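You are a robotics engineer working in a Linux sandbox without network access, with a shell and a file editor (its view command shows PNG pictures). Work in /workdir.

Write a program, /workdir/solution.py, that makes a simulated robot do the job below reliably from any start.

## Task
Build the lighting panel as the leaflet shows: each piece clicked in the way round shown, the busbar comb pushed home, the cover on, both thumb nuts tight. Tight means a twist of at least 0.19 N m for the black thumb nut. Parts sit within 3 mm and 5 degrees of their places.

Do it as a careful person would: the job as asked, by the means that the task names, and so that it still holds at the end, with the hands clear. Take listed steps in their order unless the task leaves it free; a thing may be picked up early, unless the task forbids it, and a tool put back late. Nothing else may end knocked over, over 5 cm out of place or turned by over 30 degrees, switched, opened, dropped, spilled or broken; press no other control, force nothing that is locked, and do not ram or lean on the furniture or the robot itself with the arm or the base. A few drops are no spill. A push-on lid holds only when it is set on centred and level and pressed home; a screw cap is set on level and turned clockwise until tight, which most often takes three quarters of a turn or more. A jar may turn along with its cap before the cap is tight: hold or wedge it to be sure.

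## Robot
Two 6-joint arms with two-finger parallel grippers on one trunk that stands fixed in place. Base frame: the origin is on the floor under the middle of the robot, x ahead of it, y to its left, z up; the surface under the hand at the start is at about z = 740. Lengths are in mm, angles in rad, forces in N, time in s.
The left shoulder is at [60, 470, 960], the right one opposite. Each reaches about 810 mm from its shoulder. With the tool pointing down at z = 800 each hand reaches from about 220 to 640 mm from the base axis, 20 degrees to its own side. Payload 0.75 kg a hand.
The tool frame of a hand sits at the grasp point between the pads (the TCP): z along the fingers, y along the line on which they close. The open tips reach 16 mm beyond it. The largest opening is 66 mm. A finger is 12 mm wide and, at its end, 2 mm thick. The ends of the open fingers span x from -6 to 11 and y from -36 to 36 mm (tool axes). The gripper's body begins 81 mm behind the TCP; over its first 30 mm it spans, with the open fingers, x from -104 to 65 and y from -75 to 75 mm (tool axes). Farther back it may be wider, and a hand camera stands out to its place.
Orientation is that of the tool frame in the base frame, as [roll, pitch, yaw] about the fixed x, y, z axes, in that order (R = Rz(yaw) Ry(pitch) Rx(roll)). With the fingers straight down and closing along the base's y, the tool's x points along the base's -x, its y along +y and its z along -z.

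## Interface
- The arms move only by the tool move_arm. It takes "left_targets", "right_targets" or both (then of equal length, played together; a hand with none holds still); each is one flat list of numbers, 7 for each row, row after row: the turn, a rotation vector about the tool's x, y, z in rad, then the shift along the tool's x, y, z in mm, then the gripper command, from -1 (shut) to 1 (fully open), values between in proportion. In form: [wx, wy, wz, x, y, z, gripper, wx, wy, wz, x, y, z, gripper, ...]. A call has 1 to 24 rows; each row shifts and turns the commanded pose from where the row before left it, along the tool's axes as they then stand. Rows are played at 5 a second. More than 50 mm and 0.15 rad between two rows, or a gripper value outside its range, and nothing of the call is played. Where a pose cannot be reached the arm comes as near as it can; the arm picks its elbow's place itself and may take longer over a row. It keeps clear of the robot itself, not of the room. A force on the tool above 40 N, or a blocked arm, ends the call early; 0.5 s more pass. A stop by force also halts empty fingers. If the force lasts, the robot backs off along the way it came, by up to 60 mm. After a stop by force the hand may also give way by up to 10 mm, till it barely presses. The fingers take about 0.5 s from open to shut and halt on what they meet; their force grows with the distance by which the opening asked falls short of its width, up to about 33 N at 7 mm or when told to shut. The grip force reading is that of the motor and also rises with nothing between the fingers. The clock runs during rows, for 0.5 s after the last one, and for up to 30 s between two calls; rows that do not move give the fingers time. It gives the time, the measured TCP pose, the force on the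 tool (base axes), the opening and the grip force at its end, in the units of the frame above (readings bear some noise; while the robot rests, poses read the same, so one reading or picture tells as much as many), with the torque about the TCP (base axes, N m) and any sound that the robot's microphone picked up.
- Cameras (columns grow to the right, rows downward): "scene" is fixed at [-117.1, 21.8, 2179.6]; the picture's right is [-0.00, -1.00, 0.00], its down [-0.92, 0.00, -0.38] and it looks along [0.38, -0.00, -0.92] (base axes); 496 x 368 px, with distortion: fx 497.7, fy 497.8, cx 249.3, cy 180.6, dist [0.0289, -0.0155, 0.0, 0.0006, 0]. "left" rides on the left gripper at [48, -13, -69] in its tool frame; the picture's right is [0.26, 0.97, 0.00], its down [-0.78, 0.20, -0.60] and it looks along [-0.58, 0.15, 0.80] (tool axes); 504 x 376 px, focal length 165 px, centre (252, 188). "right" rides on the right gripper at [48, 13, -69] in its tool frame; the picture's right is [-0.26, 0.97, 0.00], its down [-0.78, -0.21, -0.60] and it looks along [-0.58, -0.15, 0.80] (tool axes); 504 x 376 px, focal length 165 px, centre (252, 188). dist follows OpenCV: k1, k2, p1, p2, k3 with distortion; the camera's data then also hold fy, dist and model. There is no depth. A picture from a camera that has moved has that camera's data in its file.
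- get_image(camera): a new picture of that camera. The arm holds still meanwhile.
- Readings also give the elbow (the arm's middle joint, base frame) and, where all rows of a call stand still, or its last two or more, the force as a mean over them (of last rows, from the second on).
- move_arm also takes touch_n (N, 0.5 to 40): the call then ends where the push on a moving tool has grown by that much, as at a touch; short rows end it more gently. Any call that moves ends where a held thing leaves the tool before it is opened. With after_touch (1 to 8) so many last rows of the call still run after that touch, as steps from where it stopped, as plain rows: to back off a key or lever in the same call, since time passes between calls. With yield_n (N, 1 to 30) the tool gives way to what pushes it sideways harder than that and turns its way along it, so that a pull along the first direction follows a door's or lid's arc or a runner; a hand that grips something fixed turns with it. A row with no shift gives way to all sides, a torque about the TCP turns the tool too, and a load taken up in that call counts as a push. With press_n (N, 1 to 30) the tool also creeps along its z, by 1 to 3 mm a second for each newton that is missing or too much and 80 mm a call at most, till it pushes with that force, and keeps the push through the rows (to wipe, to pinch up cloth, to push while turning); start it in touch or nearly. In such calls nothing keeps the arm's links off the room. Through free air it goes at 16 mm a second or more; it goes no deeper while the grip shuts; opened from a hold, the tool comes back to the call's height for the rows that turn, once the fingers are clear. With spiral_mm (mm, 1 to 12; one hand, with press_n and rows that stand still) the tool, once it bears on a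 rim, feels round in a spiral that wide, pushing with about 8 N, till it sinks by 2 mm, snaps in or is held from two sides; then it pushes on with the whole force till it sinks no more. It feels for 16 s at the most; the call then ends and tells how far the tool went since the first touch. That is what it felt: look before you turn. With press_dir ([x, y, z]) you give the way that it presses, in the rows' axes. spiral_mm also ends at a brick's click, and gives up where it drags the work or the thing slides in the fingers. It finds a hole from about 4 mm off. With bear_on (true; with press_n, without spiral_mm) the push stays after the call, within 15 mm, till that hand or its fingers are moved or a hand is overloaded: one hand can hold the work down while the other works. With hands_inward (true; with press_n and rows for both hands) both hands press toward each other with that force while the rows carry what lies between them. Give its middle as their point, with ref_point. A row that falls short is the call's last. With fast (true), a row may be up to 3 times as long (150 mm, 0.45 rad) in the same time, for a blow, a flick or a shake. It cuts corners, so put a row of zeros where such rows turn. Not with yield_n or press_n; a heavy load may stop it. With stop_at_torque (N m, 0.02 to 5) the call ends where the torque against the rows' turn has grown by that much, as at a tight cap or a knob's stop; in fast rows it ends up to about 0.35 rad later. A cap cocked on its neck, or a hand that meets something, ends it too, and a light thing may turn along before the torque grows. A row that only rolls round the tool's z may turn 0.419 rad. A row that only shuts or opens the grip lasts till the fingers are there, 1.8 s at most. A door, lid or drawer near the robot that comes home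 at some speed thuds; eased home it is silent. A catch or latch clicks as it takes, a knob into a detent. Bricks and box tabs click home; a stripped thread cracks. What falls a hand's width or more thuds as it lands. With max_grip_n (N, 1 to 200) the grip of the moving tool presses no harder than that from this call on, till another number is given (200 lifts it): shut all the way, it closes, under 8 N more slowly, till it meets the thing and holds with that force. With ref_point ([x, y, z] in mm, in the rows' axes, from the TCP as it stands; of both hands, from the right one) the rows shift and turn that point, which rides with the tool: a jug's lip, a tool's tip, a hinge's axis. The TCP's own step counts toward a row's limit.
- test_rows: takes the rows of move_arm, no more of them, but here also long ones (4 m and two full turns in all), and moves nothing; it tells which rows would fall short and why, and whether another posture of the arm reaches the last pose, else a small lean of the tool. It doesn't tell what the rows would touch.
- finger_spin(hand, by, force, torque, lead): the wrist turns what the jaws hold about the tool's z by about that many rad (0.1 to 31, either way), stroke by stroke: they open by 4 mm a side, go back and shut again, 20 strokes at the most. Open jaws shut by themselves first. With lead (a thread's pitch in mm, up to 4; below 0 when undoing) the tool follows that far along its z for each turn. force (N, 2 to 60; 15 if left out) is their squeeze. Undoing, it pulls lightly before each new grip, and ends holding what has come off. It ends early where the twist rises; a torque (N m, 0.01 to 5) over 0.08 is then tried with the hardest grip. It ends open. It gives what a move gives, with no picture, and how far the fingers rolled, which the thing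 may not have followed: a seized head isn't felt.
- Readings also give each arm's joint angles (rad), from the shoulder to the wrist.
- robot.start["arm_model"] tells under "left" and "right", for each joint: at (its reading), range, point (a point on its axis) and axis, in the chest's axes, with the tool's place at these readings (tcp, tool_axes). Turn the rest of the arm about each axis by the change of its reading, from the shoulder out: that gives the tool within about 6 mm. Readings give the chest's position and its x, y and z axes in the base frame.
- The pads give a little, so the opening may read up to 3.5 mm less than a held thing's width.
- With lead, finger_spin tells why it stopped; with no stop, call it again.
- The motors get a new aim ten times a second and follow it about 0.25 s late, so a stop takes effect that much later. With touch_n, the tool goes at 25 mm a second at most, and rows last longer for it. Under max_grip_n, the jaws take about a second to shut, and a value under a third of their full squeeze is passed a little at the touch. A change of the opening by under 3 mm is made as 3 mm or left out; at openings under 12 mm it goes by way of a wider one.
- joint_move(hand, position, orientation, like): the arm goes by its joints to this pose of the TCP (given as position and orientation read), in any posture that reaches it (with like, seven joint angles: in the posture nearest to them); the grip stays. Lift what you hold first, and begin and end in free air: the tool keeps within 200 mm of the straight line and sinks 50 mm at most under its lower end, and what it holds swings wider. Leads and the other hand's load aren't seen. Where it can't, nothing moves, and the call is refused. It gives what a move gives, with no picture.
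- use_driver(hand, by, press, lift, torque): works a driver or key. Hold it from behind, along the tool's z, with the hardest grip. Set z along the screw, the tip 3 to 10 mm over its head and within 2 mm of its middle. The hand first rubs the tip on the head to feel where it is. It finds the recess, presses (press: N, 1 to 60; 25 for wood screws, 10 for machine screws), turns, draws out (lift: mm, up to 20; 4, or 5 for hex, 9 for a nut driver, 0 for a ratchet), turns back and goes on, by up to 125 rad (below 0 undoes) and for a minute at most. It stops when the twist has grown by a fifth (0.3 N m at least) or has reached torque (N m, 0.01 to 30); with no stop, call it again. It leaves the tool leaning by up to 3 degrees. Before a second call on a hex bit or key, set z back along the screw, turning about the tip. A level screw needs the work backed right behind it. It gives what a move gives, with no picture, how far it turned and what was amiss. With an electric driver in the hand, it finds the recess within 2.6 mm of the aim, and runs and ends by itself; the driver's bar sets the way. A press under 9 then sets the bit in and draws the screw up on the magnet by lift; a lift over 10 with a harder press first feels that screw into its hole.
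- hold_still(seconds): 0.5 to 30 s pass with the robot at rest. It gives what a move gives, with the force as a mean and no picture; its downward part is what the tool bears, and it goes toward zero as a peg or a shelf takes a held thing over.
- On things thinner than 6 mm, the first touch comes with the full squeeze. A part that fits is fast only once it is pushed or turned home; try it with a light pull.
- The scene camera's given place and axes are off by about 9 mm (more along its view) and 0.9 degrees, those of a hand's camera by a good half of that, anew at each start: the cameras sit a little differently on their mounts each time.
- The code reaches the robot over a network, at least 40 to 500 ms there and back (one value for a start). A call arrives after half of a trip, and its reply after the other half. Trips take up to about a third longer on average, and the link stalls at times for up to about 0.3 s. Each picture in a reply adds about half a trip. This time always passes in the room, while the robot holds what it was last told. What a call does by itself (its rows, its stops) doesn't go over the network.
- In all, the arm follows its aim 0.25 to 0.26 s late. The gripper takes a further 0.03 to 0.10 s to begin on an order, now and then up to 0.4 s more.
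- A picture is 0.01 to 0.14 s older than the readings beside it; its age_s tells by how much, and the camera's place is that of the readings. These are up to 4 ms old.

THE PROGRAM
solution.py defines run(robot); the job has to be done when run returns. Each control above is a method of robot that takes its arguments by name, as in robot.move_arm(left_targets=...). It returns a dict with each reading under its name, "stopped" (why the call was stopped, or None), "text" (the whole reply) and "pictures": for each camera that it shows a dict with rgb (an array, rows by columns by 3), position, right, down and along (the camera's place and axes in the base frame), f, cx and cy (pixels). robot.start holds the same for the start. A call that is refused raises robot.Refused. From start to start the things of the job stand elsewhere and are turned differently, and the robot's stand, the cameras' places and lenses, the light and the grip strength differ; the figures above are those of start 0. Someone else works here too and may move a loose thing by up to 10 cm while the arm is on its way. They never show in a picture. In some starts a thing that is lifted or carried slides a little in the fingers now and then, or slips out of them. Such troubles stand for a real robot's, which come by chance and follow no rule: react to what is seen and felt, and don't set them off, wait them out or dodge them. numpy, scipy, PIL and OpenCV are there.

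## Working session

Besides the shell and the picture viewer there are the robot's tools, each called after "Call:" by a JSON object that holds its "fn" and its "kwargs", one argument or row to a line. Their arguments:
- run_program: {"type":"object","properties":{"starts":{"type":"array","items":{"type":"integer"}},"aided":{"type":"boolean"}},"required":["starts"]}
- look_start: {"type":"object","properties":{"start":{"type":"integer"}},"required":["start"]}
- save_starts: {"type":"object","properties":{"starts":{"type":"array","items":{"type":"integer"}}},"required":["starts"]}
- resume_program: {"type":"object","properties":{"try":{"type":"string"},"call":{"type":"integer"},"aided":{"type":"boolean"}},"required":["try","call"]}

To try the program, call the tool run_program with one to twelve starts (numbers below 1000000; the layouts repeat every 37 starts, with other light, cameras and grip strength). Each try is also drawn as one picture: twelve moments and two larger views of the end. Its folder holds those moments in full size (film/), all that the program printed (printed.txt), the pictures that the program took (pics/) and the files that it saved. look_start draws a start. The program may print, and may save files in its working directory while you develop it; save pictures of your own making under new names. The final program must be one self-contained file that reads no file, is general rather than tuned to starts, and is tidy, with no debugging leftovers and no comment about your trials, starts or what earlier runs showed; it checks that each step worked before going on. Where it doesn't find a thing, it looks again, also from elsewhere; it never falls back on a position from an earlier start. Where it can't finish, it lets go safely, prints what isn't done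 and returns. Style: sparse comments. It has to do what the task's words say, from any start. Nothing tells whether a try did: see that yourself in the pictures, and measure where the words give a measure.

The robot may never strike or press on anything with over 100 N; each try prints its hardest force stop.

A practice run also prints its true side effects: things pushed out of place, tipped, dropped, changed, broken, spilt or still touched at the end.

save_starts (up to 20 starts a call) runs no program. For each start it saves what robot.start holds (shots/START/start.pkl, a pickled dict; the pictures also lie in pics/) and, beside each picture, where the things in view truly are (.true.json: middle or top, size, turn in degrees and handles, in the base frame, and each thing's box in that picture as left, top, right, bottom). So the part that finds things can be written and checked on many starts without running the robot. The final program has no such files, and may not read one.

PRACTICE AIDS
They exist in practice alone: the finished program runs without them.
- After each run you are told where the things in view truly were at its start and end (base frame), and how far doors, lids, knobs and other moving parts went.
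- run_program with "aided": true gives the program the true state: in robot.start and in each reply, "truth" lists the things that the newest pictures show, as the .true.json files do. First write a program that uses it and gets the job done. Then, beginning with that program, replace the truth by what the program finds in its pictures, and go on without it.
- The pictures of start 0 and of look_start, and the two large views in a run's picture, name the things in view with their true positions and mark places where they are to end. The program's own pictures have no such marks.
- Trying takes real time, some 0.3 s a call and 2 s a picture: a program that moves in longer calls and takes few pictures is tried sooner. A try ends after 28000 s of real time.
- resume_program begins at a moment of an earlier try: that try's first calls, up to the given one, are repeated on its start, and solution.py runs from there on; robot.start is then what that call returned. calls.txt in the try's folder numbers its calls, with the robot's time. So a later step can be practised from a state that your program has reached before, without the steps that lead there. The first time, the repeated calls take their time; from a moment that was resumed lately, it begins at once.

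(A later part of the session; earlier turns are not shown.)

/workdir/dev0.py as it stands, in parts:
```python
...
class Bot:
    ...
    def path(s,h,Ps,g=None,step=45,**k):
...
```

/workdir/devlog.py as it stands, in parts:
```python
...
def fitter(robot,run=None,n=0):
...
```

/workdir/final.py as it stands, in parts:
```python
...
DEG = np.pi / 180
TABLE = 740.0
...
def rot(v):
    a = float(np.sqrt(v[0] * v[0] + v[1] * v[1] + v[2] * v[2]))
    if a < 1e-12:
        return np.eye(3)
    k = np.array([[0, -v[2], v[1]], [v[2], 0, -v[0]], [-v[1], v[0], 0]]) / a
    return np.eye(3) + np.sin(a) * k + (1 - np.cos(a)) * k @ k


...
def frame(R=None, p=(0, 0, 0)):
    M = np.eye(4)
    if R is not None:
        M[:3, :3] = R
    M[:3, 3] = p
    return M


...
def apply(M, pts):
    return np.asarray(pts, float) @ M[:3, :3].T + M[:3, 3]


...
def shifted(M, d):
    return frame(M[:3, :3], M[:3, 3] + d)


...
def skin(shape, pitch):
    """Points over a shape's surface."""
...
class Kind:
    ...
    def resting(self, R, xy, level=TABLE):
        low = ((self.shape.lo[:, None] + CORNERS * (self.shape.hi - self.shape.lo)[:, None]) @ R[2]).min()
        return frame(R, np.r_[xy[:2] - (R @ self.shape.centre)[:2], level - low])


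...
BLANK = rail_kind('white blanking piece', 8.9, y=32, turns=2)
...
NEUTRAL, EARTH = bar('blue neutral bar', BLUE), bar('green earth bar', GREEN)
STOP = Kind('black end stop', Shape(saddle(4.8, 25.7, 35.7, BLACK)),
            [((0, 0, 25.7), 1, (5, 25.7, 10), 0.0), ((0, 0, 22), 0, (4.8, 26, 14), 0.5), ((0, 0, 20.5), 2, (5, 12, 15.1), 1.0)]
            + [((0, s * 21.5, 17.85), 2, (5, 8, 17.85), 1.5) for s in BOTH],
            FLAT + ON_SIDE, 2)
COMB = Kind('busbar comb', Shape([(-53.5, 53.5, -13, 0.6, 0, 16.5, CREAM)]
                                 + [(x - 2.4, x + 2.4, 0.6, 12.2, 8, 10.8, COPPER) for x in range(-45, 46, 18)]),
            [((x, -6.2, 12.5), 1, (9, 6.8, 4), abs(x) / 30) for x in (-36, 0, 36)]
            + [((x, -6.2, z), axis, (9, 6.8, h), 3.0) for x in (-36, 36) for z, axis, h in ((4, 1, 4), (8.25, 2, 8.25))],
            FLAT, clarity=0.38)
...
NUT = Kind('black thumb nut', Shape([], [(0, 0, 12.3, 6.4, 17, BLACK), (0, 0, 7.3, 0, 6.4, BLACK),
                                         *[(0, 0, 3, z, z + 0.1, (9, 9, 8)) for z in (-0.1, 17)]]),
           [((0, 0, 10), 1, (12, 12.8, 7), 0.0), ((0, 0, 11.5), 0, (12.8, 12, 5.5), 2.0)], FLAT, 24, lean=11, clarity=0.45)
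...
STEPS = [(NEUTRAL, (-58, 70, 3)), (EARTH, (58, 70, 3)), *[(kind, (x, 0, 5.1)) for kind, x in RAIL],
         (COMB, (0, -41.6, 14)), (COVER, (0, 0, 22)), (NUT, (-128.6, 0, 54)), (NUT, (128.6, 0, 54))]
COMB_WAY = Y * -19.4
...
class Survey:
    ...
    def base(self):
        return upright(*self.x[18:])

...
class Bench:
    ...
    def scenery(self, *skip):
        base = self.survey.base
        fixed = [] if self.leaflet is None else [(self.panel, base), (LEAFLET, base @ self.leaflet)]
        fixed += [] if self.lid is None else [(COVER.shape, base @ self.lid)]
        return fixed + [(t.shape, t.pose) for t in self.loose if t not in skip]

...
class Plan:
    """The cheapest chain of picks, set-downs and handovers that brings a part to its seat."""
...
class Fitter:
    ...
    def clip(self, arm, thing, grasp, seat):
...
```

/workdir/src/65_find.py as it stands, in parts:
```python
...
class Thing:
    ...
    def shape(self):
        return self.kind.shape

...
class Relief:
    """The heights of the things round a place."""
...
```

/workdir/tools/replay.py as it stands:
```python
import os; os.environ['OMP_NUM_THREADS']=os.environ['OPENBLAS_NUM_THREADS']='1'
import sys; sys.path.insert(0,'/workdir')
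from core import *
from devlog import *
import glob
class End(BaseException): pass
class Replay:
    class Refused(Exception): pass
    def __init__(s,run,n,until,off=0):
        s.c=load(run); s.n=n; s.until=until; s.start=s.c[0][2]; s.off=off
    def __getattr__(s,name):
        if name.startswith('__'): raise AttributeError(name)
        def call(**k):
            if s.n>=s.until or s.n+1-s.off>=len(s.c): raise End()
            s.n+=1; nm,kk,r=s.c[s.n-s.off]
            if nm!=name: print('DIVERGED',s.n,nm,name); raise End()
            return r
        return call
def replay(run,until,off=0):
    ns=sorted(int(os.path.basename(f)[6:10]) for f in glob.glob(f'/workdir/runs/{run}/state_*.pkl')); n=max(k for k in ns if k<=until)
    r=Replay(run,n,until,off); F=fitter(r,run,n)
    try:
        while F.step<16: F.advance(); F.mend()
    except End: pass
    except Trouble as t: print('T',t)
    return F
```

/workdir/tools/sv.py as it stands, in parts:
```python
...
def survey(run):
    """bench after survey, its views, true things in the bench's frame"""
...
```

Call:
{"fn": "run_program", "kwargs": {
  "starts": [378,379,380,381,382,383,384,385]
}}

```text
start 378: the program ran to its end; ended at 2507 s after 1397 calls; force stops 0; side effects: none; picture: runs/056_start378/film.png
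truly, at the start (base frame, mm): busbar comb middle [339.0, 221.0, 748.0], turned 64.0 degrees; white panel cover middle [432.0, 444.0, 766.0], turned 92.0 degrees; blue neutral bar middle [596.0, 541.0, 748.0], turned 68.0 degrees; green earth bar middle [650.0, 384.0, 748.0], turned -121.0 degrees; red main switch middle [500.0, -371.0, 758.0], turned -66.0 degrees; black earth leakage trip middle [343.0, -98.0, 758.0], turned 106.0 degrees; green breaker middle [483.0, -181.0, 778.0], turned -71.0 degrees; green breaker middle [476.0, -127.0, 778.0], turned -78.0 degrees; yellow breaker middle [353.0, -270.0, 778.0], turned -120.0 degrees; blue breaker middle [383.0, -208.0, 778.0], turned -91.0 degrees; blue breaker middle [521.0, -244.0, 778.0], turned -106.0 degrees; grey time switch middle [627.0, -79.0, 758.0], turned -62.0 degrees; white blanking piece middle [298.0, 98.0, 749.0], turned -179.0 degrees; black end stop middle [668.0, -253.0, 745.0], turned -34.0 degrees; black thumb nut middle [623.0, -319.0, 748.0], turned -9.0 degrees; black thumb nut middle [622.0, -381.0, 748.0], turned 113.0 degrees
truly, at the end (base frame, mm): white panel cover middle [474.0, 75.0, 790.0], turned -90.0 degrees; red main switch middle [475.0, 165.0, 784.0], turned -90.0 degrees; black earth leakage trip middle [475.0, 129.0, 784.0], turned -90.0 degrees; green breaker middle [475.0, 84.0, 784.0], turned -90.0 degrees; green breaker middle [475.0, 102.0, 784.0], turned -90.0 degrees; yellow breaker middle [475.0, 66.0, 784.0], turned -90.0 degrees; blue breaker middle [475.0, 30.0, 784.0], turned -90.0 degrees; blue breaker middle [475.0, 48.0, 784.0], turned -90.0 degrees; grey time switch middle [475.0, 3.0, 782.0], turned -90.0 degrees; white blanking piece middle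 [475.0, -24.0, 779.0], turned -90.0 degrees; black thumb nut middle [475.0, -54.0, 802.0], turned 31.0 degrees; black thumb nut middle [475.0, 204.0, 802.0], turned 28.0 degrees
The panel is built.

start 379: the program ran to its end; ended at 2371 s after 1207 calls; force stops 0; side effects: none; picture: runs/056_start379/film.png
truly, at the start (base frame, mm): busbar comb middle [278.0, 27.0, 748.0], turned 72.0 degrees; white panel cover middle [376.0, 348.0, 766.0], turned -84.0 degrees; blue neutral bar middle [610.0, 270.0, 748.0], turned 64.0 degrees; green earth bar middle [628.0, 385.0, 748.0], turned -59.0 degrees; red main switch middle [674.0, -343.0, 758.0], turned -116.0 degrees; black earth leakage trip middle [371.0, -452.0, 758.0], turned 110.0 degrees; green breaker middle [344.0, -312.0, 778.0], turned -97.0 degrees; green breaker middle [441.0, -222.0, 778.0], turned -55.0 degrees; yellow breaker middle [437.0, -365.0, 778.0], turned -97.0 degrees; blue breaker middle [326.0, -255.0, 778.0], turned -77.0 degrees; blue breaker middle [546.0, -325.0, 778.0], turned -71.0 degrees; grey time switch middle [586.0, 60.0, 758.0], turned 166.0 degrees; white blanking piece middle [495.0, -492.0, 749.0], turned -80.0 degrees; black end stop middle [594.0, -117.0, 745.0], turned 129.0 degrees; black thumb nut middle [530.0, -250.0, 748.0], turned -68.0 degrees; black thumb nut middle [585.0, -212.0, 748.0], turned 33.0 degrees
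truly, at the end (base frame, mm): white panel cover middle [424.0, 26.0, 790.0], turned -90.0 degrees; red main switch middle [425.0, 115.0, 784.0], turned -90.0 degrees; black earth leakage trip middle [425.0, 79.0, 784.0], turned -90.0 degrees; green breaker middle [425.0, 34.0, 784.0], turned -90.0 degrees; green breaker middle [425.0, 52.0, 784.0], turned -90.0 degrees; yellow breaker middle [425.0, 16.0, 784.0], turned -90.0 degrees; blue breaker middle [425.0, -20.0, 784.0], turned -90.0 degrees; blue breaker middle [425.0, -2.0, 784.0], turned -90.0 degrees; grey time switch middle [425.0, -47.0, 782.0], turned -90.0 degrees; white blanking piece middle [425.0, -74.0, 779.0], turned -90.0 degrees; black thumb nut middle [425.0, 154.0, 802.0], turned 117.0 degrees; black thumb nut middle [425.0, -104.0, 802.0], turned -25.0 degrees
The panel is built.

start 380: the program ran to its end; ended at 2519 s after 1413 calls; force stops 0; side effects: none; picture: runs/056_start380/film.png
truly, at the start (base frame, mm): busbar comb middle [326.0, 42.0, 748.0], turned 94.0 degrees; white panel cover middle [411.0, 410.0, 766.0], turned -104.0 degrees; blue neutral bar middle [612.0, 252.0, 748.0], turned -67.0 degrees; green earth bar middle [644.0, 382.0, 748.0], turned -81.0 degrees; red main switch middle [492.0, -153.0, 758.0], turned 103.0 degrees; black earth leakage trip middle [666.0, -293.0, 758.0], turned 168.0 degrees; green breaker middle [376.0, -245.0, 778.0], turned -97.0 degrees; green breaker middle [496.0, -107.0, 778.0], turned -85.0 degrees; yellow breaker middle [464.0, -318.0, 778.0], turned -57.0 degrees; blue breaker middle [350.0, -171.0, 778.0], turned -79.0 degrees; blue breaker middle [484.0, -234.0, 778.0], turned -83.0 degrees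; grey time switch middle [662.0, -124.0, 758.0], turned -77.0 degrees; white blanking piece middle [445.0, -428.0, 749.0], turned 1.0 degrees; black end stop middle [344.0, -334.0, 745.0], turned -174.0 degrees; black thumb nut middle [311.0, -413.0, 748.0], turned 125.0 degrees; black thumb nut middle [582.0, -234.0, 748.0], turned 139.0 degrees
truly, at the end (base frame, mm): white panel cover middle [474.0, 76.0, 790.0], turned -90.0 degrees; red main switch middle [475.0, 165.0, 784.0], turned -90.0 degrees; black earth leakage trip middle [475.0, 129.0, 784.0], turned -90.0 degrees; green breaker middle [475.0, 84.0, 784.0], turned -90.0 degrees; green breaker middle [475.0, 102.0, 784.0], turned -90.0 degrees; yellow breaker middle [475.0, 66.0, 784.0], turned -90.0 degrees; blue breaker middle [475.0, 30.0, 784.0], turned -90.0 degrees; blue breaker middle [475.0, 48.0, 784.0], turned -90.0 degrees; grey time switch middle [475.0, 3.0, 782.0], turned -90.0 degrees; white blanking piece middle [475.0, -24.0, 779.0], turned -90.0 degrees; black thumb nut middle [475.0, 204.0, 802.0], turned -149.0 degrees; black thumb nut middle [475.0, -54.0, 802.0], turned 166.0 degrees
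Setback: the red main switch is not as it was.
The panel is built.

start 381: the program ran to its end; ended at 2663 s after 1346 calls; force stops 0; side effects: none; picture: runs/056_start381/film.png
truly, at the start (base frame, mm): busbar comb middle [285.0, 262.0, 748.0], turned 80.0 degrees; white panel cover middle [433.0, 582.0, 766.0], turned 87.0 degrees; blue neutral bar middle [628.0, 658.0, 748.0], turned 82.0 degrees; green earth bar middle [659.0, 437.0, 748.0], turned 177.0 degrees; red main switch middle [350.0, -250.0, 758.0], turned -107.0 degrees; black earth leakage trip middle [248.0, 72.0, 758.0], turned -165.0 degrees; green breaker middle [424.0, -151.0, 778.0], turned -100.0 degrees; green breaker middle [423.0, 26.0, 778.0], turned -76.0 degrees; yellow breaker middle [325.0, -125.0, 778.0], turned -84.0 degrees; blue breaker middle [294.0, -63.0, 778.0], turned -79.0 degrees; blue breaker middle [556.0, -87.0, 778.0], turned -66.0 degrees; grey time switch middle [586.0, 22.0, 758.0], turned 22.0 degrees; white blanking piece middle [581.0, -186.0, 749.0], turned 172.0 degrees; black end stop middle [541.0, 147.0, 745.0], turned 0.0 degrees; black thumb nut middle [438.0, -223.0, 748.0], turned -136.0 degrees; black thumb nut middle [607.0, 109.0, 748.0], turned -157.0 degrees
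truly, at the end (base frame, mm): white panel cover middle [424.0, 224.0, 790.0], turned -90.0 degrees; red main switch middle [425.0, 315.0, 784.0], turned -90.0 degrees; black earth leakage trip middle [425.0, 279.0, 784.0], turned -90.0 degrees; green breaker middle [425.0, 234.0, 784.0], turned -90.0 degrees; green breaker middle [425.0, 252.0, 784.0], turned -90.0 degrees; yellow breaker middle [425.0, 216.0, 784.0], turned -90.0 degrees; blue breaker middle [425.0, 198.0, 784.0], turned -90.0 degrees; blue breaker middle [425.0, 180.0, 784.0], turned -90.0 degrees; grey time switch middle [425.0, 153.0, 782.0], turned -90.0 degrees; white blanking piece middle [425.0, 126.0, 779.0], turned -90.0 degrees; black thumb nut middle [425.0, 354.0, 802.0], turned 115.0 degrees; black thumb nut middle [425.0, 96.0, 802.0], turned 24.0 degrees
Setback: the red main switch is not as it was.
Setback: the black earth leakage trip is not held as was thought.
Setback: the black earth leakage trip is not held as was thought.
Setback: the black end stop is not held as was thought.
The panel is built.

start 382: the program ran to its end; ended at 2184 s after 1315 calls; force stops 0; side effects: none; picture: runs/056_start382/film.png
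truly, at the start (base frame, mm): busbar comb middle [317.0, -20.0, 748.0], turned -67.0 degrees; white panel cover middle [412.0, 503.0, 766.0], turned 64.0 degrees; blue neutral bar middle [584.0, 250.0, 748.0], turned 144.0 degrees; green earth bar middle [722.0, 526.0, 748.0], turned 105.0 degrees; red main switch middle [282.0, -273.0, 758.0], turned -90.0 degrees; black earth leakage trip middle [576.0, -76.0, 758.0], turned -110.0 degrees; green breaker middle [338.0, -166.0, 778.0], turned -86.0 degrees; green breaker middle [430.0, -41.0, 778.0], turned -119.0 degrees; yellow breaker middle [320.0, -210.0, 778.0], turned -94.0 degrees; blue breaker middle [415.0, -111.0, 778.0], turned -85.0 degrees; blue breaker middle [541.0, -172.0, 778.0], turned -123.0 degrees; grey time switch middle [694.0, -184.0, 758.0], turned 97.0 degrees; white blanking piece middle [398.0, -317.0, 749.0], turned 63.0 degrees; black end stop middle [616.0, 90.0, 745.0], turned -147.0 degrees; black thumb nut middle [548.0, -314.0, 748.0], turned -74.0 degrees; black thumb nut middle [247.0, -91.0, 748.0], turned 21.0 degrees
truly, at the end (base frame, mm): white panel cover middle [425.0, 175.0, 790.0], turned -90.0 degrees; red main switch middle [425.0, 265.0, 784.0], turned -90.0 degrees; black earth leakage trip middle [425.0, 229.0, 784.0], turned -90.0 degrees; green breaker middle [425.0, 202.0, 784.0], turned -90.0 degrees; green breaker middle [425.0, 184.0, 784.0], turned -90.0 degrees; yellow breaker middle [425.0, 166.0, 784.0], turned -90.0 degrees; blue breaker middle [425.0, 148.0, 784.0], turned -90.0 degrees; blue breaker middle [425.0, 130.0, 784.0], turned -90.0 degrees; grey time switch middle [425.0, 103.0, 782.0], turned -90.0 degrees; white blanking piece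 middle [425.0, 76.0, 779.0], turned -90.0 degrees; black thumb nut middle [425.0, 46.0, 802.0], turned 32.0 degrees; black thumb nut middle [425.0, 304.0, 802.0], turned -149.0 degrees
The panel is built.

start 383: the program ran to its end; ended at 2821 s after 1381 calls; force stops 0; side effects: none; picture: runs/056_start383/film.png
truly, at the start (base frame, mm): busbar comb middle [304.0, 46.0, 748.0], turned 22.0 degrees; white panel cover middle [439.0, 395.0, 766.0], turned -101.0 degrees; blue neutral bar middle [637.0, 154.0, 748.0], turned -77.0 degrees; green earth bar middle [633.0, 320.0, 748.0], turned -26.0 degrees; red main switch middle [623.0, -89.0, 758.0], turned 83.0 degrees; black earth leakage trip middle [365.0, -125.0, 758.0], turned -54.0 degrees; green breaker middle [375.0, -266.0, 778.0], turned -80.0 degrees; green breaker middle [477.0, -163.0, 778.0], turned -93.0 degrees; yellow breaker middle [347.0, -307.0, 778.0], turned -92.0 degrees; blue breaker middle [400.0, -202.0, 778.0], turned -87.0 degrees; blue breaker middle [485.0, -295.0, 778.0], turned -80.0 degrees; grey time switch middle [593.0, -197.0, 758.0], turned -92.0 degrees; white blanking piece middle [721.0, -305.0, 749.0], turned -44.0 degrees; black end stop middle [406.0, -432.0, 745.0], turned 14.0 degrees; black thumb nut middle [421.0, -352.0, 748.0], turned -33.0 degrees; black thumb nut middle [513.0, -247.0, 748.0], turned 111.0 degrees
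truly, at the end (base frame, mm): white panel cover middle [475.0, 75.0, 790.0], turned -90.0 degrees; red main switch middle [475.0, 165.0, 784.0], turned -90.0 degrees; black earth leakage trip middle [475.0, 129.0, 784.0], turned -90.0 degrees; green breaker middle [475.0, 84.0, 784.0], turned -90.0 degrees; green breaker middle [475.0, 102.0, 784.0], turned -90.0 degrees; yellow breaker middle [475.0, 66.0, 784.0], turned -90.0 degrees; blue breaker middle [475.0, 30.0, 784.0], turned -90.0 degrees; blue breaker middle [475.0, 48.0, 784.0], turned -90.0 degrees; grey time switch middle [475.0, 3.0, 782.0], turned -90.0 degrees; white blanking piece middle [475.0, -24.0, 779.0], turned -90.0 degrees; black thumb nut middle [475.0, -54.0, 802.0], turned -124.0 degrees; black thumb nut middle [475.0, 204.0, 802.0], turned -41.0 degrees
The panel is built.

start 384: the program ran to its end; ended at 2605 s after 1220 calls; force stops 0; side effects: none; picture: runs/056_start384/film.png
truly, at the start (base frame, mm): busbar comb middle [244.0, 21.0, 748.0], turned 73.0 degrees; white panel cover middle [328.0, 284.0, 766.0], turned -92.0 degrees; blue neutral bar middle [554.0, 246.0, 748.0], turned 148.0 degrees; green earth bar middle [501.0, 384.0, 748.0], turned 22.0 degrees; red main switch middle [373.0, -514.0, 758.0], turned -5.0 degrees; black earth leakage trip middle [385.0, -289.0, 758.0], turned -88.0 degrees; green breaker middle [246.0, -363.0, 778.0], turned -79.0 degrees; green breaker middle [439.0, -222.0, 778.0], turned -88.0 degrees; yellow breaker middle [352.0, -410.0, 778.0], turned -97.0 degrees; blue breaker middle [244.0, -286.0, 778.0], turned -74.0 degrees; blue breaker middle [400.0, -354.0, 778.0], turned -95.0 degrees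; grey time switch middle [517.0, -120.0, 758.0], turned -130.0 degrees; white blanking piece middle [607.0, -290.0, 749.0], turned -79.0 degrees; black end stop middle [633.0, -370.0, 745.0], turned -123.0 degrees; black thumb nut middle [544.0, -369.0, 748.0], turned -50.0 degrees; black thumb nut middle [468.0, -296.0, 748.0], turned 42.0 degrees
truly, at the end (base frame, mm): white panel cover middle [375.0, -25.0, 790.0], turned -90.0 degrees; red main switch middle [375.0, 65.0, 784.0], turned -90.0 degrees; black earth leakage trip middle [375.0, 29.0, 784.0], turned -90.0 degrees; green breaker middle [375.0, -16.0, 784.0], turned -90.0 degrees; green breaker middle [375.0, 2.0, 784.0], turned -90.0 degrees; yellow breaker middle [375.0, -34.0, 784.0], turned -90.0 degrees; blue breaker middle [375.0, -70.0, 784.0], turned -90.0 degrees; blue breaker middle [375.0, -52.0, 784.0], turned -90.0 degrees; grey time switch middle [375.0, -97.0, 782.0], turned -90.0 degrees; white blanking piece middle [375.0, -124.0, 779.0], turned -90.0 degrees; black thumb nut middle [375.0, 104.0, 802.0], turned 97.0 degrees; black thumb nut middle [375.0, -154.0, 802.0], turned 117.0 degrees
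The panel is built.

start 385: the program ran to its end; ended at 1854 s after 712 calls; force stops 0; side effects: none; picture: runs/056_start385/film.png
truly, at the start (base frame, mm): busbar comb middle [585.0, 195.0, 748.0], turned -104.0 degrees; white panel cover middle [411.0, 465.0, 766.0], turned 90.0 degrees; blue neutral bar middle [638.0, 504.0, 748.0], turned -161.0 degrees; green earth bar middle [574.0, 341.0, 748.0], turned -59.0 degrees; red main switch middle [453.0, -151.0, 758.0], turned -70.0 degrees; black earth leakage trip middle [263.0, 110.0, 758.0], turned -93.0 degrees; green breaker middle [341.0, -208.0, 778.0], turned -72.0 degrees; green breaker middle [375.0, -55.0, 778.0], turned -93.0 degrees; yellow breaker middle [321.0, -264.0, 778.0], turned -91.0 degrees; blue breaker middle [308.0, -128.0, 778.0], turned -80.0 degrees; blue breaker middle [476.0, -74.0, 778.0], turned -102.0 degrees; grey time switch middle [586.0, -318.0, 758.0], turned -138.0 degrees; white blanking piece middle [582.0, -57.0, 749.0], turned -89.0 degrees; black end stop middle [460.0, -268.0, 745.0], turned -98.0 degrees; black thumb nut middle [449.0, -361.0, 748.0], turned -120.0 degrees; black thumb nut middle [334.0, -338.0, 748.0], turned 111.0 degrees
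truly, at the end (base frame, mm): busbar comb middle [475.0, 211.0, 758.0], turned -90.0 degrees; white panel cover middle [411.0, 465.0, 766.0], turned 90.0 degrees; blue neutral bar middle [495.0, 183.0, 756.0], turned -90.0 degrees; green earth bar middle [495.0, 67.0, 756.0], turned -90.0 degrees; red main switch middle [425.0, 215.0, 784.0], turned -90.0 degrees; black earth leakage trip middle [425.0, 179.0, 784.0], turned -90.0 degrees; green breaker middle [425.0, 134.0, 784.0], turned -90.0 degrees; green breaker middle [425.0, 152.0, 784.0], turned -90.0 degrees; yellow breaker middle [425.0, 116.0, 784.0], turned -90.0 degrees; blue breaker middle [425.0, 98.0, 784.0], turned -90.0 degrees; blue breaker middle [425.0, 80.0, 784.0], turned -90.0 degrees; grey time switch middle [425.0, 53.0, 782.0], turned -90.0 degrees; white blanking piece middle [425.0, 26.0, 779.0], turned -90.0 degrees; black end stop middle [425.0, 12.0, 763.0], turned -90.0 degrees; black thumb nut middle [449.0, -361.0, 748.0], turned -120.0 degrees; black thumb nut middle [334.0, -338.0, 748.0], turned 111.0 degrees
Setback: the yellow breaker slipped.
Setback: the fingers missed the black end stop.
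Setback: the busbar comb slipped.
Setback: the busbar comb is not where it was.
Setback: the busbar comb is not as it was.
Setback: found no way to bring the busbar comb.
Setback: found no way to bring the busbar comb.
Setback: found no way to bring the busbar comb.
Gave up: the busbar comb could not be fitted. Not fitted: busbar comb, white panel cover, black thumb nut, black thumb nut.
```

```bash
cd /workdir; ls runs/056_start385/pics | grep png | tail -45 | tr '\n' ' '; ls runs/056_start385/film; tail -100 runs/056_start385/calls.txt | awk '{printf "%s:%s:%s ", $1,$2,$4}'
```

```text
611_right.png 626_left.png 631_left.png 638_left.png 640_left.png 642_left.png 645_right.png 652_right.png 656_left.png 658_left.png 660_left.png 662_left.png 670_left.png 675_right.png 681_left.png 683_left.png 685_left.png 688_left.png 696_left.png 701_left.png 703_left.png 705_left.png 707_left.png 711_right.png 714_left.png 717_left.png 719_left.png 721_left.png 723_left.png 725_left.png 728_right.png 733_left.png 736_left.png 738_left.png 740_left.png 743_left.png 751_left.png 753_left.png 761_left.png 764_left.png 767_left.png 769_left.png 771_left.png 773_left.png 775_left.png 00_0s.png
01_58s.png
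02_124s.png
03_179s.png
04_278s.png
05_430s.png
06_666s.png
07_872s.png
08_1074s.png
09_1255s.png
10_1545s.png
11_1854s.png
613:1535.7:move_arm 614:1536.2:get_image 615:1537.7:joint_move 616:1543.5:move_arm 617:1544.7:move_arm 618:1549.7:move_arm 619:1550.1:get_image 620:1553.8:move_arm 621:1554.3:get_image 622:1559.1:move_arm 623:1559.6:get_image 624:1595.5:move_arm 625:1596.7:move_arm 626:1597.1:get_image 627:1600.1:move_arm 628:1601.9:move_arm 629:1603.9:move_arm 630:1606.5:move_arm 631:1607.9:move_arm 632:1610.7:move_arm 633:1612.4:move_arm 634:1612.8:get_image 635:1619.0:joint_move 636:1624.9:move_arm 637:1629.3:move_arm 638:1629.7:get_image 639:1633.3:move_arm 640:1633.8:get_image 641:1636.8:move_arm 642:1637.3:get_image 643:1641.8:move_arm 644:1642.3:get_image 645:1648.7:move_arm 646:1651.4:move_arm 647:1655.8:move_arm 648:1656.2:get_image 649:1660.9:move_arm 650:1666.1:move_arm 651:1666.6:get_image 652:1668.1:joint_move 653:1671.5:move_arm 654:1672.0:get_image 655:1677.3:move_arm 656:1677.8:get_image 657:1682.8:move_arm 658:1683.2:get_image 659:1689.1:move_arm 660:1689.5:get_image 661:1694.0:move_arm 662:1694.5:get_image 663:1699.7:move_arm 664:1705.5:move_arm 665:1705.9:get_image 666:1712.1:move_arm 667:1717.9:move_arm 668:1719.1:move_arm 669:1719.5:get_image 670:1721.0:joint_move 671:1724.2:move_arm 672:1724.6:get_image 673:1728.2:move_arm 674:1728.7:get_image 675:1733.6:move_arm 676:1734.0:get_image 677:1751.7:move_arm 678:1754.6:move_arm 679:1755.1:get_image 680:1758.0:move_arm 681:1759.8:move_arm 682:1761.7:move_arm 683:1764.4:move_arm 684:1765.7:move_arm 685:1768.5:move_arm 686:1770.3:move_arm 687:1770.8:get_image 688:1780.9:move_arm 689:1781.3:get_image 690:1784.2:move_arm 691:1786.0:move_arm 692:1788.0:move_arm 693:1792.4:move_arm 694:1793.8:move_arm 695:1796.5:move_arm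 696:1798.3:move_arm 697:1798.8:get_image 698:1800.7:joint_move 699:1803.5:move_arm 700:1803.9:get_image 701:1808.5:move_arm 702:1809.0:get_image 703:1814.9:move_arm 704:1815.3:get_image 705:1827.0:move_arm 706:1827.5:get_image 707:1832.1:move_arm 708:1832.5:get_image 709:1837.4:move_arm 710:1837.8:get_image 711:1851.4:move_arm 712:1854.1:move_arm 
```

View /workdir/runs/056_start385/film.png

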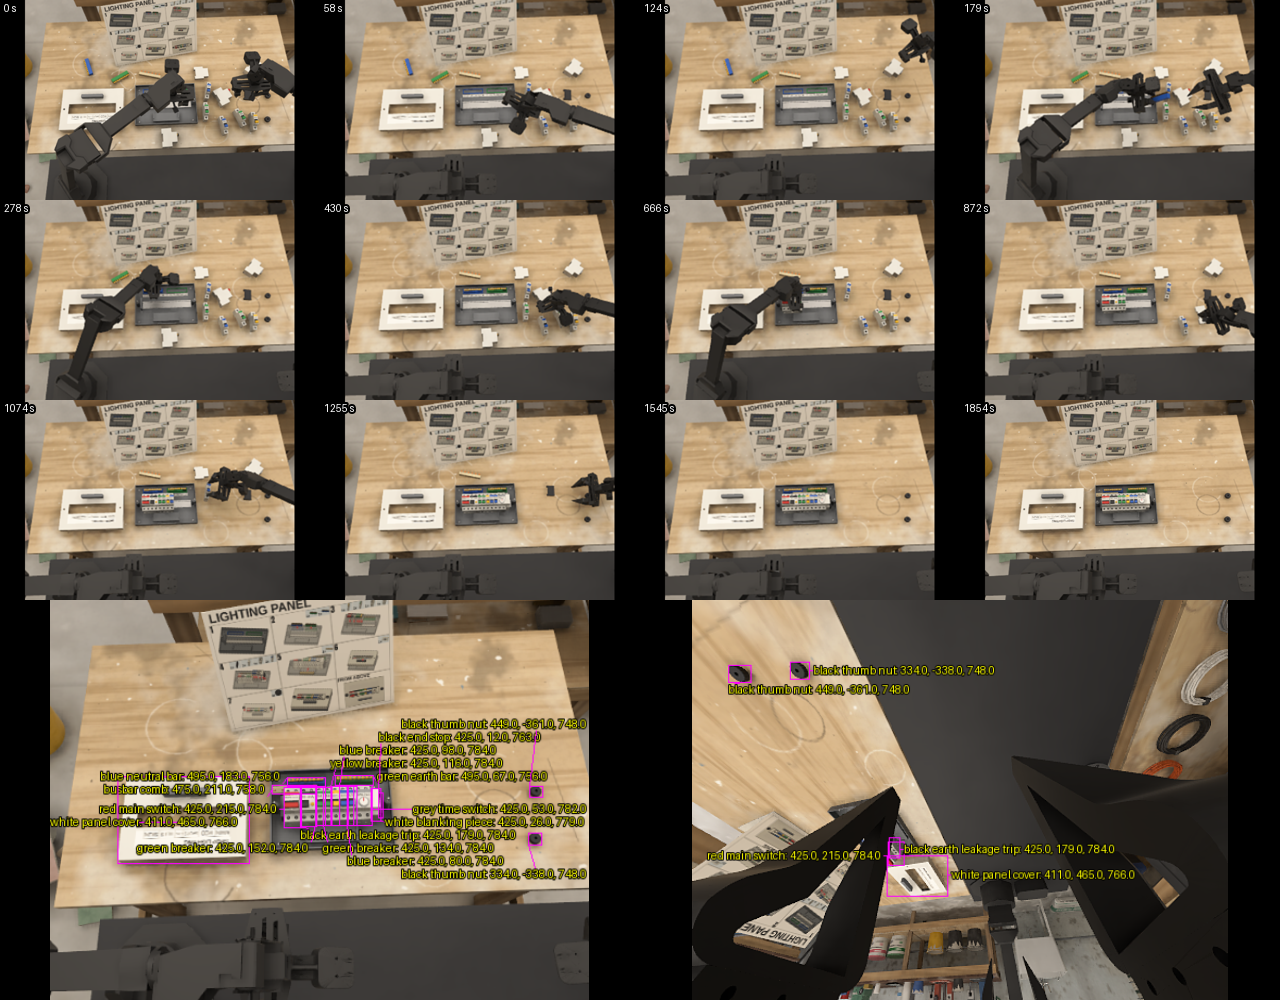

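```bash
cd /workdir && python - <<'EOF'
import cv2,numpy as np,glob,os
fs=sorted(glob.glob('runs/056_start385/pics/*.png'))
names=[os.path.basename(f) for f in fs]
print(names[-60:-45])
sel=['626_left','631_left','638_left','640_left','642_left','656_left','688_left','696_left','743_left','751_left','753_left','761_left']
ims=[]
for s in sel:
    im=cv2.imread('runs/056_start385/pics/%s.png'%s); im=cv2.rotate(im,cv2.ROTATE_180); cv2.putText(im,s,(5,20),0,0.6,(0,255,255),2); ims.append(im)
cv2.imwrite('v/a.png',np.vstack([np.hstack(ims[i:i+3]) for i in range(0,12,3)]))
EOF
```

```text
['523_right.png', '526_right.png', '528_right.png', '541_right.png', '551_right.png', '554_right.png', '556_right.png', '574_right.png', '583_right.png', '585_right.png', '587_right.png', '590_right.png', '598_right.png', '601_right.png', '607_right.png']
```

View /workdir/v/a.png

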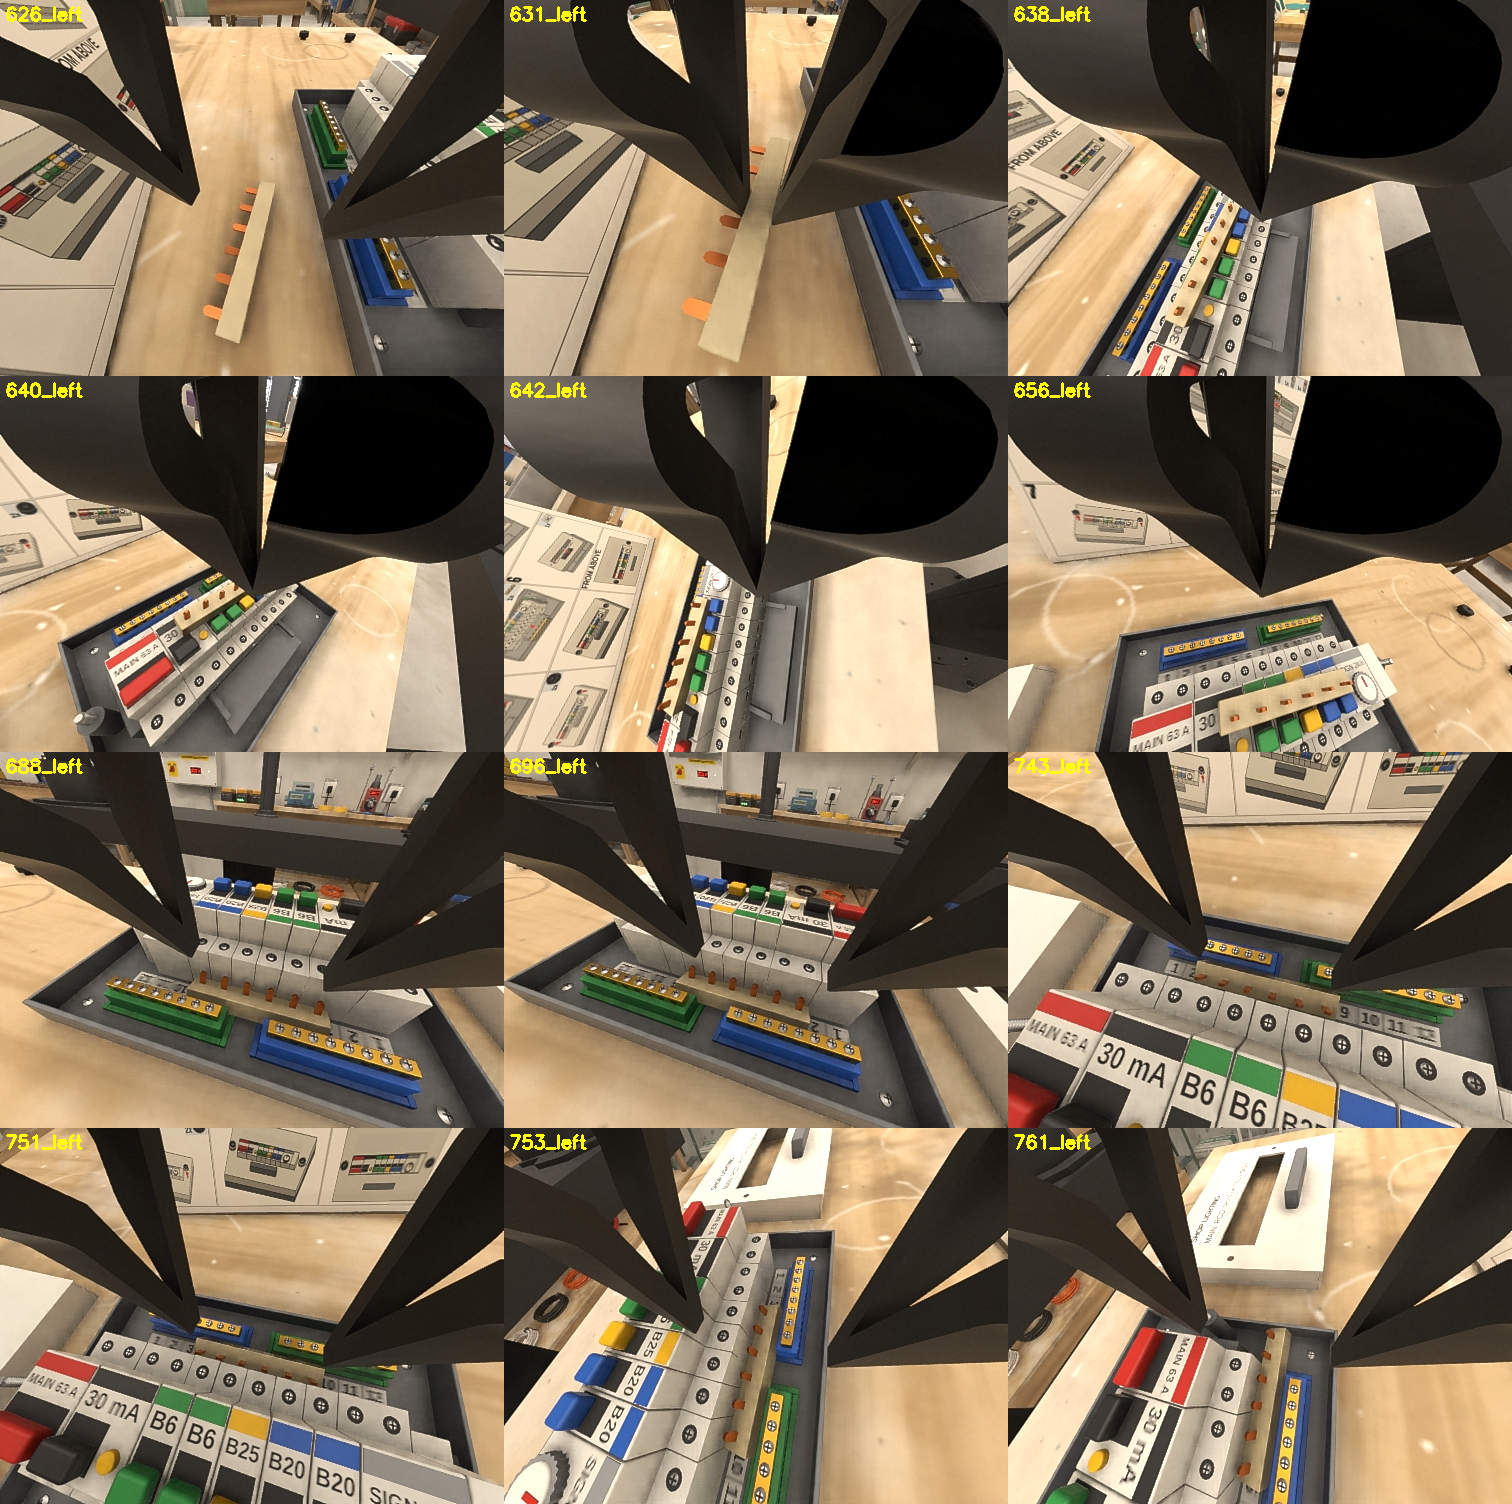

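```bash
cd /workdir; cat devlog.py; ls runs/054_start93/*.pkl runs/054_start95/*.pkl | tr '\n' ' '; sed -n 95,117p src/30_parts.py
```

```text
import sys, pickle, time, traceback, os, numpy as np, cv2
import core
np.set_printoptions(precision=2,suppress=True,linewidth=170)
class Logged:
    def __init__(s,robot,budget=500):
        s._r=robot; s.start=robot.start; s.Refused=robot.Refused; s.f=open('calls.pkl','wb'); pickle.dump(('start',{},robot.start),s.f); s.n=0; s.last=robot.start; s.budget=budget
    def __getattr__(s,name):
        if name.startswith('__'): raise AttributeError(name)
        def call(**k):
            s.budget-=1
            if s.budget<0: raise SystemError('budget')
            r=getattr(s._r,name)(**k); s.n+=1; s.last=r; pickle.dump((name,k,r),s.f); s.f.flush(); return r
        return call
    def __reduce__(s): return (type(None),())
def load(run):
    out=[]
    with open(f'/workdir/runs/{run}/calls.pkl','rb') as f:
        while True:
            try: out.append(pickle.load(f))
            except Exception: return out
KINDS={k.name:k for k,_ in core.STEPS}
class P(pickle.Pickler):
    def persistent_id(s,o):
        if isinstance(o,Logged): return ('robot',)
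        if isinstance(o,core.Grasps): return ('grasps',o.kind.name)
        if isinstance(o,core.Kind): return ('kind',o.name)
        if isinstance(o,core.Shape):
            for k in KINDS.values():
                if k.shape is o: return ('shape',k.name)
def save(b,tag=''):
    with open(f'state_{b.robot.n:04d}{tag}.pkl','wb') as f: P(f).dump(b)
def fitter(robot,run=None,n=0):
    F=core.Fitter.__new__(core.Fitter)
    if run is None: F.__init__(robot); return F
    b=F.bench=restore(run,n,robot); F.hands=core.Hands(b); F.unclipped=0; b.clicks=getattr(b,'clicks',min(len(b.fitted),12)); F.grasps=core.functools.cache(lambda kind: core.Grasps(kind,b.arms.values()))
    if b.used is None: b.open_up()
    b.panel=core.BASE
    b.lid=None
    for k,at in core.STEPS[:F.step]:
        if k is core.COVER: b.lid=core.frame(p=at)
        else: b.panel=b.panel.plus(k.shape,at)
    return F
def dump_views(first=0):
    os.makedirs('views',exist_ok=True)
    for i,(v,t) in enumerate(core.SHOW): cv2.imwrite('views/%03d.jpg'%(first+i),draw(v,t,2),[1,85])
    n=first+len(core.SHOW); core.SHOW.clear(); return n
class Tee:
    """full log to a file, short lines to stdout"""
    def __init__(s): s.o=sys.stdout; s.f=open('log.txt','w'); s.buf=''; sys.stdout=s
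    def write(s,t):
        s.f.write(t); s.f.flush(); s.buf+=t
        while '\n' in s.buf:
            l,s.buf=s.buf.split('\n',1)
            if not l.startswith(' '): s.o.write(l[:200]+'\n')
    def flush(s): pass
def restore(run,n,robot=None):
    import glob
    class U(pickle.Unpickler):
        def persistent_load(s,i): return robot if i[0]=='robot' else None if i[0]=='grasps' else KINDS[i[1]] if i[0]=='kind' else KINDS[i[1]].shape
    b=U(open(glob.glob(f'/workdir/runs/{run}/state_{n:04d}*.pkl')[0],'rb')).load()
    if robot is not None: robot.n=n
    if isinstance(getattr(b,'used',None),list): b.used=cv2.convexHull(np.float32(b.used)) if b.used else None
    if not isinstance(getattr(b,'lost',None),list): b.lost=[]
    return b
def truth(r):
    t=r.get('truth',[]); return t['things'] if isinstance(t,dict) else t
def sounds(r):
    return [l for l in r['text'].split('\n') if not l.startswith(('left','right','chest','time_s','truth'))]
def draw(view,things,s=2,flip=True):
    im=cv2.resize(np.clip(view.rgb,0,255).astype(np.uint8)[:,:,::-1],None,fx=s,fy=s,interpolation=cv2.INTER_CUBIC)
    for i,(sh,pose) in enumerate(things):
        e=core.Edges(view,sh,pose,things[:i]+things[i+1:])
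        if not len(e.px): continue
        e.scan(3); r,w=e.match(np.zeros(6),0.9)
        for p,k in zip(e.px,w/e.weight): cv2.circle(im,tuple(np.rint((p+.5)*s-.5).astype(int).tolist()),0 if s<2 else 1,(0,255,0) if k>0.3 else (0,0,255),-1)
    return im[::-1,::-1].copy() if flip and view.hand!='scene' else im
def tile(ims,cols,fn='/workdir/v/a.png'):
    ims=list(ims); h=max(i.shape[0] for i in ims); w=max(i.shape[1] for i in ims)
    ims=[np.pad(i,((0,h-i.shape[0]),(0,w-i.shape[1]),(0,0))) for i in ims]
    while len(ims)%cols: ims.append(ims[0]*0)
    cv2.imwrite(fn,np.vstack([np.hstack(ims[k:k+cols]) for k in range(0,len(ims),cols)]))
def compare(b,T):
    """things vs truth, after removing the common shift"""
    T=[t for t in T if t['name'] in KINDS]; out=[]; d=[]
    for t in T:
        c=np.array(t['centre']); th=min(b.loose,key=lambda x:np.linalg.norm(x.middle-c),default=None); d.append((t,th,th.middle-c))
    m=np.median([x[2] for x in d],axis=0); bad=[]
    for t,th,e in d:
        if np.linalg.norm(e-m)>9 or th.kind.name!=t['name']: bad.append((t['name'],th.kind.name,(e-m).round()))
    return f'{len(b.loose)} things, shift {m}, bad {bad}'
runs/054_start93/calls.pkl runs/054_start93/state_0067.pkl runs/054_start93/state_0145_1.pkl runs/054_start93/state_0199_2.pkl runs/054_start93/state_0258_3.pkl runs/054_start93/state_0310_4.pkl runs/054_start93/state_0336_5.pkl runs/054_start93/state_0359_6.pkl runs/054_start93/state_0383_7.pkl runs/054_start93/state_0410_8.pkl runs/054_start93/state_0438_9.pkl runs/054_start93/state_0471_10.pkl runs/054_start93/state_0494_11.pkl runs/054_start93/state_0520_12.pkl runs/054_start93/state_0554_13.pkl runs/054_start93/state_0582_14.pkl runs/054_start93/state_0912_15.pkl runs/054_start93/state_1211_16.pkl runs/054_start95/calls.pkl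 runs/054_start95/state_0046.pkl runs/054_start95/state_0132_1.pkl runs/054_start95/state_0184_2.pkl runs/054_start95/state_0246_3.pkl runs/054_start95/state_0293_4.pkl runs/054_start95/state_0321_5.pkl runs/054_start95/state_0353_6.pkl runs/054_start95/state_0395_7.pkl runs/054_start95/state_0428_8.pkl runs/054_start95/state_0456_9.pkl runs/054_start95/state_0508_10.pkl runs/054_start95/state_0539_11.pkl runs/054_start95/state_0570_12.pkl runs/054_start95/state_0611_13.pkl runs/054_start95/state_0637_14.pkl runs/054_start95/state_0955_15.pkl runs/054_start95/state_1302_16.pkl GREEN_BREAKER, YELLOW_BREAKER = breaker('green breaker', GREEN), breaker('yellow breaker', YELLOW)
BLUE_BREAKER = breaker('blue breaker', BLUE)
NEUTRAL, EARTH = bar('blue neutral bar', BLUE), bar('green earth bar', GREEN)
STOP = Kind('black end stop', Shape(saddle(4.8, 25.7, 35.7, BLACK)),
            [((0, 0, 25.7), 1, (5, 25.7, 10), 0.0), ((0, 0, 22), 0, (4.8, 26, 14), 0.5), ((0, 0, 20.5), 2, (5, 12, 15.1), 1.0)]
            + [((0, s * 21.5, 17.85), 2, (5, 8, 17.85), 1.5) for s in BOTH],
            FLAT + ON_SIDE, 2)
COMB = Kind('busbar comb', Shape([(-53.5, 53.5, -13, 0.6, 0, 16.5, CREAM)]
                                 + [(x - 2.4, x + 2.4, 0.6, 12.2, 8, 10.8, COPPER) for x in range(-45, 46, 18)]),
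            [((x, -6.2, 12.5), 1, (9, 6.8, 4), abs(x) / 30) for x in (-36, 0, 36)]
            + [((x, -6.2, z), axis, (9, 6.8, h), 3.0) for x in (-36, 36) for z, axis, h in ((4, 1, 4), (8.25, 2, 8.25))],
            FLAT, clarity=0.38)
COVER = Kind('white panel cover', cover_shape(), [((0, -56, 42), 1, (20, 8, 10), 0.0)], FLAT, rise=50)
NUT = Kind('black thumb nut', Shape([], [(0, 0, 12.3, 6.4, 17, BLACK), (0, 0, 7.3, 0, 6.4, BLACK),
                                         *[(0, 0, 3, z, z + 0.1, (9, 9, 8)) for z in (-0.1, 17)]]),
           [((0, 0, 10), 1, (12, 12.8, 7), 0.0), ((0, 0, 11.5), 0, (12.8, 12, 5.5), 2.0)], FLAT, 24, lean=11, clarity=0.45)

RAIL = [(MAIN, -90), (TRIP, -54), (GREEN_BREAKER, -27), (GREEN_BREAKER, -9), (YELLOW_BREAKER, 9), (BLUE_BREAKER, 27),
        (BLUE_BREAKER, 45), (TIMER, 72), (BLANK, 99), (STOP, 113)]
STEPS = [(NEUTRAL, (-58, 70, 3)), (EARTH, (58, 70, 3)), *[(kind, (x, 0, 5.1)) for kind, x in RAIL],
         (COMB, (0, -41.6, 14)), (COVER, (0, 0, 22)), (NUT, (-128.6, 0, 54)), (NUT, (128.6, 0, 54))]
COMB_WAY = Y * -19.4
```

```bash
cd /workdir && cat > tools/fall1.py <<'EOF'
"""coverage of plans for parts that have fallen on the panel"""
from replay import *
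import multiprocessing as mp
def rests(kind):
    Rs={'up':np.eye(3),'down':rot(X*np.pi),'y+':rot(X*np.pi/2),'y-':rot(X*-np.pi/2),'x+':rot(Y*np.pi/2),'x-':rot(Y*-np.pi/2)}
    keep={COMB:['up','down','y+'],NUT:['up','down','y+'],NEUTRAL:['up','down','y+'],EARTH:['up','down','y+'],STOP:['up','down','x+','y+'],BLANK:['up','x+','y+','down']}.get(kind,['up','x+','x-','y+'])
    return {k:Rs[k] for k in keep}
def drop(kind,R,xy,things):
    pts=skin(kind.shape,3); P=kind.resting(R,xy,TABLE+150); w=apply(P,pts)
    rel=drop.rel; i=np.clip(((w[:,:2]-rel.corner[:2])/2).astype(int),0,len(rel.places)-1); h=w[:,2]-rel.places[i[:,0],i[:,1],2]
    sup=w[h<h.min()+1.2][:,:2]
    if len(sup)<3: return None
    if cv2.pointPolygonTest(cv2.convexHull(np.float32(sup)),apply(P,kind.shape.centre)[:2].tolist(),True)<(1.5 if kind is not NUT else -1): return None
    return shifted(P,-Z*h.min())
def job(a):
    run,step=a
    n=int(os.path.basename(glob.glob(f'/workdir/runs/{run}/state_*_{step}.pkl')[0])[6:10]); F=fitter(Replay(run,n,n),run,n); b=F.bench; kind,at=STEPS[step]
    th=[t for t in b.loose if t.kind is kind][0]; base=b.survey.base; drop.rel=Relief(b.scenery(th),base[:3,3],220); rng=np.random.default_rng(1); out=[]
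    seat=base@frame(p=at+COMB_WAY*(kind is COMB)); tries=0
    while len(out)<N and tries<5000:
        tries+=1; name,R=list(rests(kind).items())[rng.integers(len(rests(kind)))]; yaw=rng.choice([0,180,rng.uniform(0,360)]); xy=rng.uniform((-135,-90),(135,90))
        P=drop(kind,base[:3,:3]@rot(Z*yaw*DEG)@R,apply(base,np.r_[xy,0]),None)
        if P is None: continue
        th.pose=P; p=Plan(b,th,F.grasps(kind),seat); low=apply(P,kind.skin)[:,2].min()-TABLE
        out.append((name,int(yaw),xy.round(),round(low),round(float(p.first.min()),1),len(p.moves)))
    return kind.name,out
N=40
if __name__=='__main__':
    with mp.Pool(7) as pool:
        for name,out in pool.map(job,[(sys.argv[1],int(s)) for s in sys.argv[2:]]):
            print(name,len(out),'no plan',sum(o[5]==0 for o in out),'awkward',sum(o[5]>0 and o[4]>3.5 for o in out))
            for o in out:
                if o[5]==0: print('    ',*o[:5])
EOF
nproc; cd tools && time python fall1.py 054_start93 1 4 8 10 11 12 14 2>&1 | tail -70
```

```text
2
green earth bar 40 no plan 6 awkward 0
     y+ 180 [-55.  48.] 4 inf
     y+ 0 [-101.   42.] 3 inf
     up 0 [77. 75.] 8 inf
     y+ 180 [-90.  45.] 3 inf
     up 0 [-66.  44.] 3 inf
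     down 0 [73. 81.] 8 inf
green breaker 40 no plan 1 awkward 0
     x+ 180 [ 75. -14.] 10 inf
blue breaker 40 no plan 2 awkward 0
     x+ 180 [51. 77.] 29 inf
     x+ 180 [ 75. -14.] 10 inf
white blanking piece 40 no plan 0 awkward 0
black end stop 40 no plan 2 awkward 0
     down 180 [123.  53.] 3 inf
     down 0 [125.  47.] 3 inf
busbar comb 40 no plan 8 awkward 10
     y+ 0 [-60. -66.] 19 inf
     y+ 180 [7. 8.] 73 inf
     y+ 180 [-17. -81.] 14 inf
     y+ 180 [-71.  37.] 49 inf
     y+ 180 [23. 43.] 49 inf
     y+ 0 [40. 40.] 49 inf
     y+ 0 [-54.   7.] 73 inf
     y+ 180 [-49.  11.] 73 inf
black thumb nut 40 no plan 0 awkward 1
real	7m24.067s
user	8m13.997s
sys	0m41.097s
```

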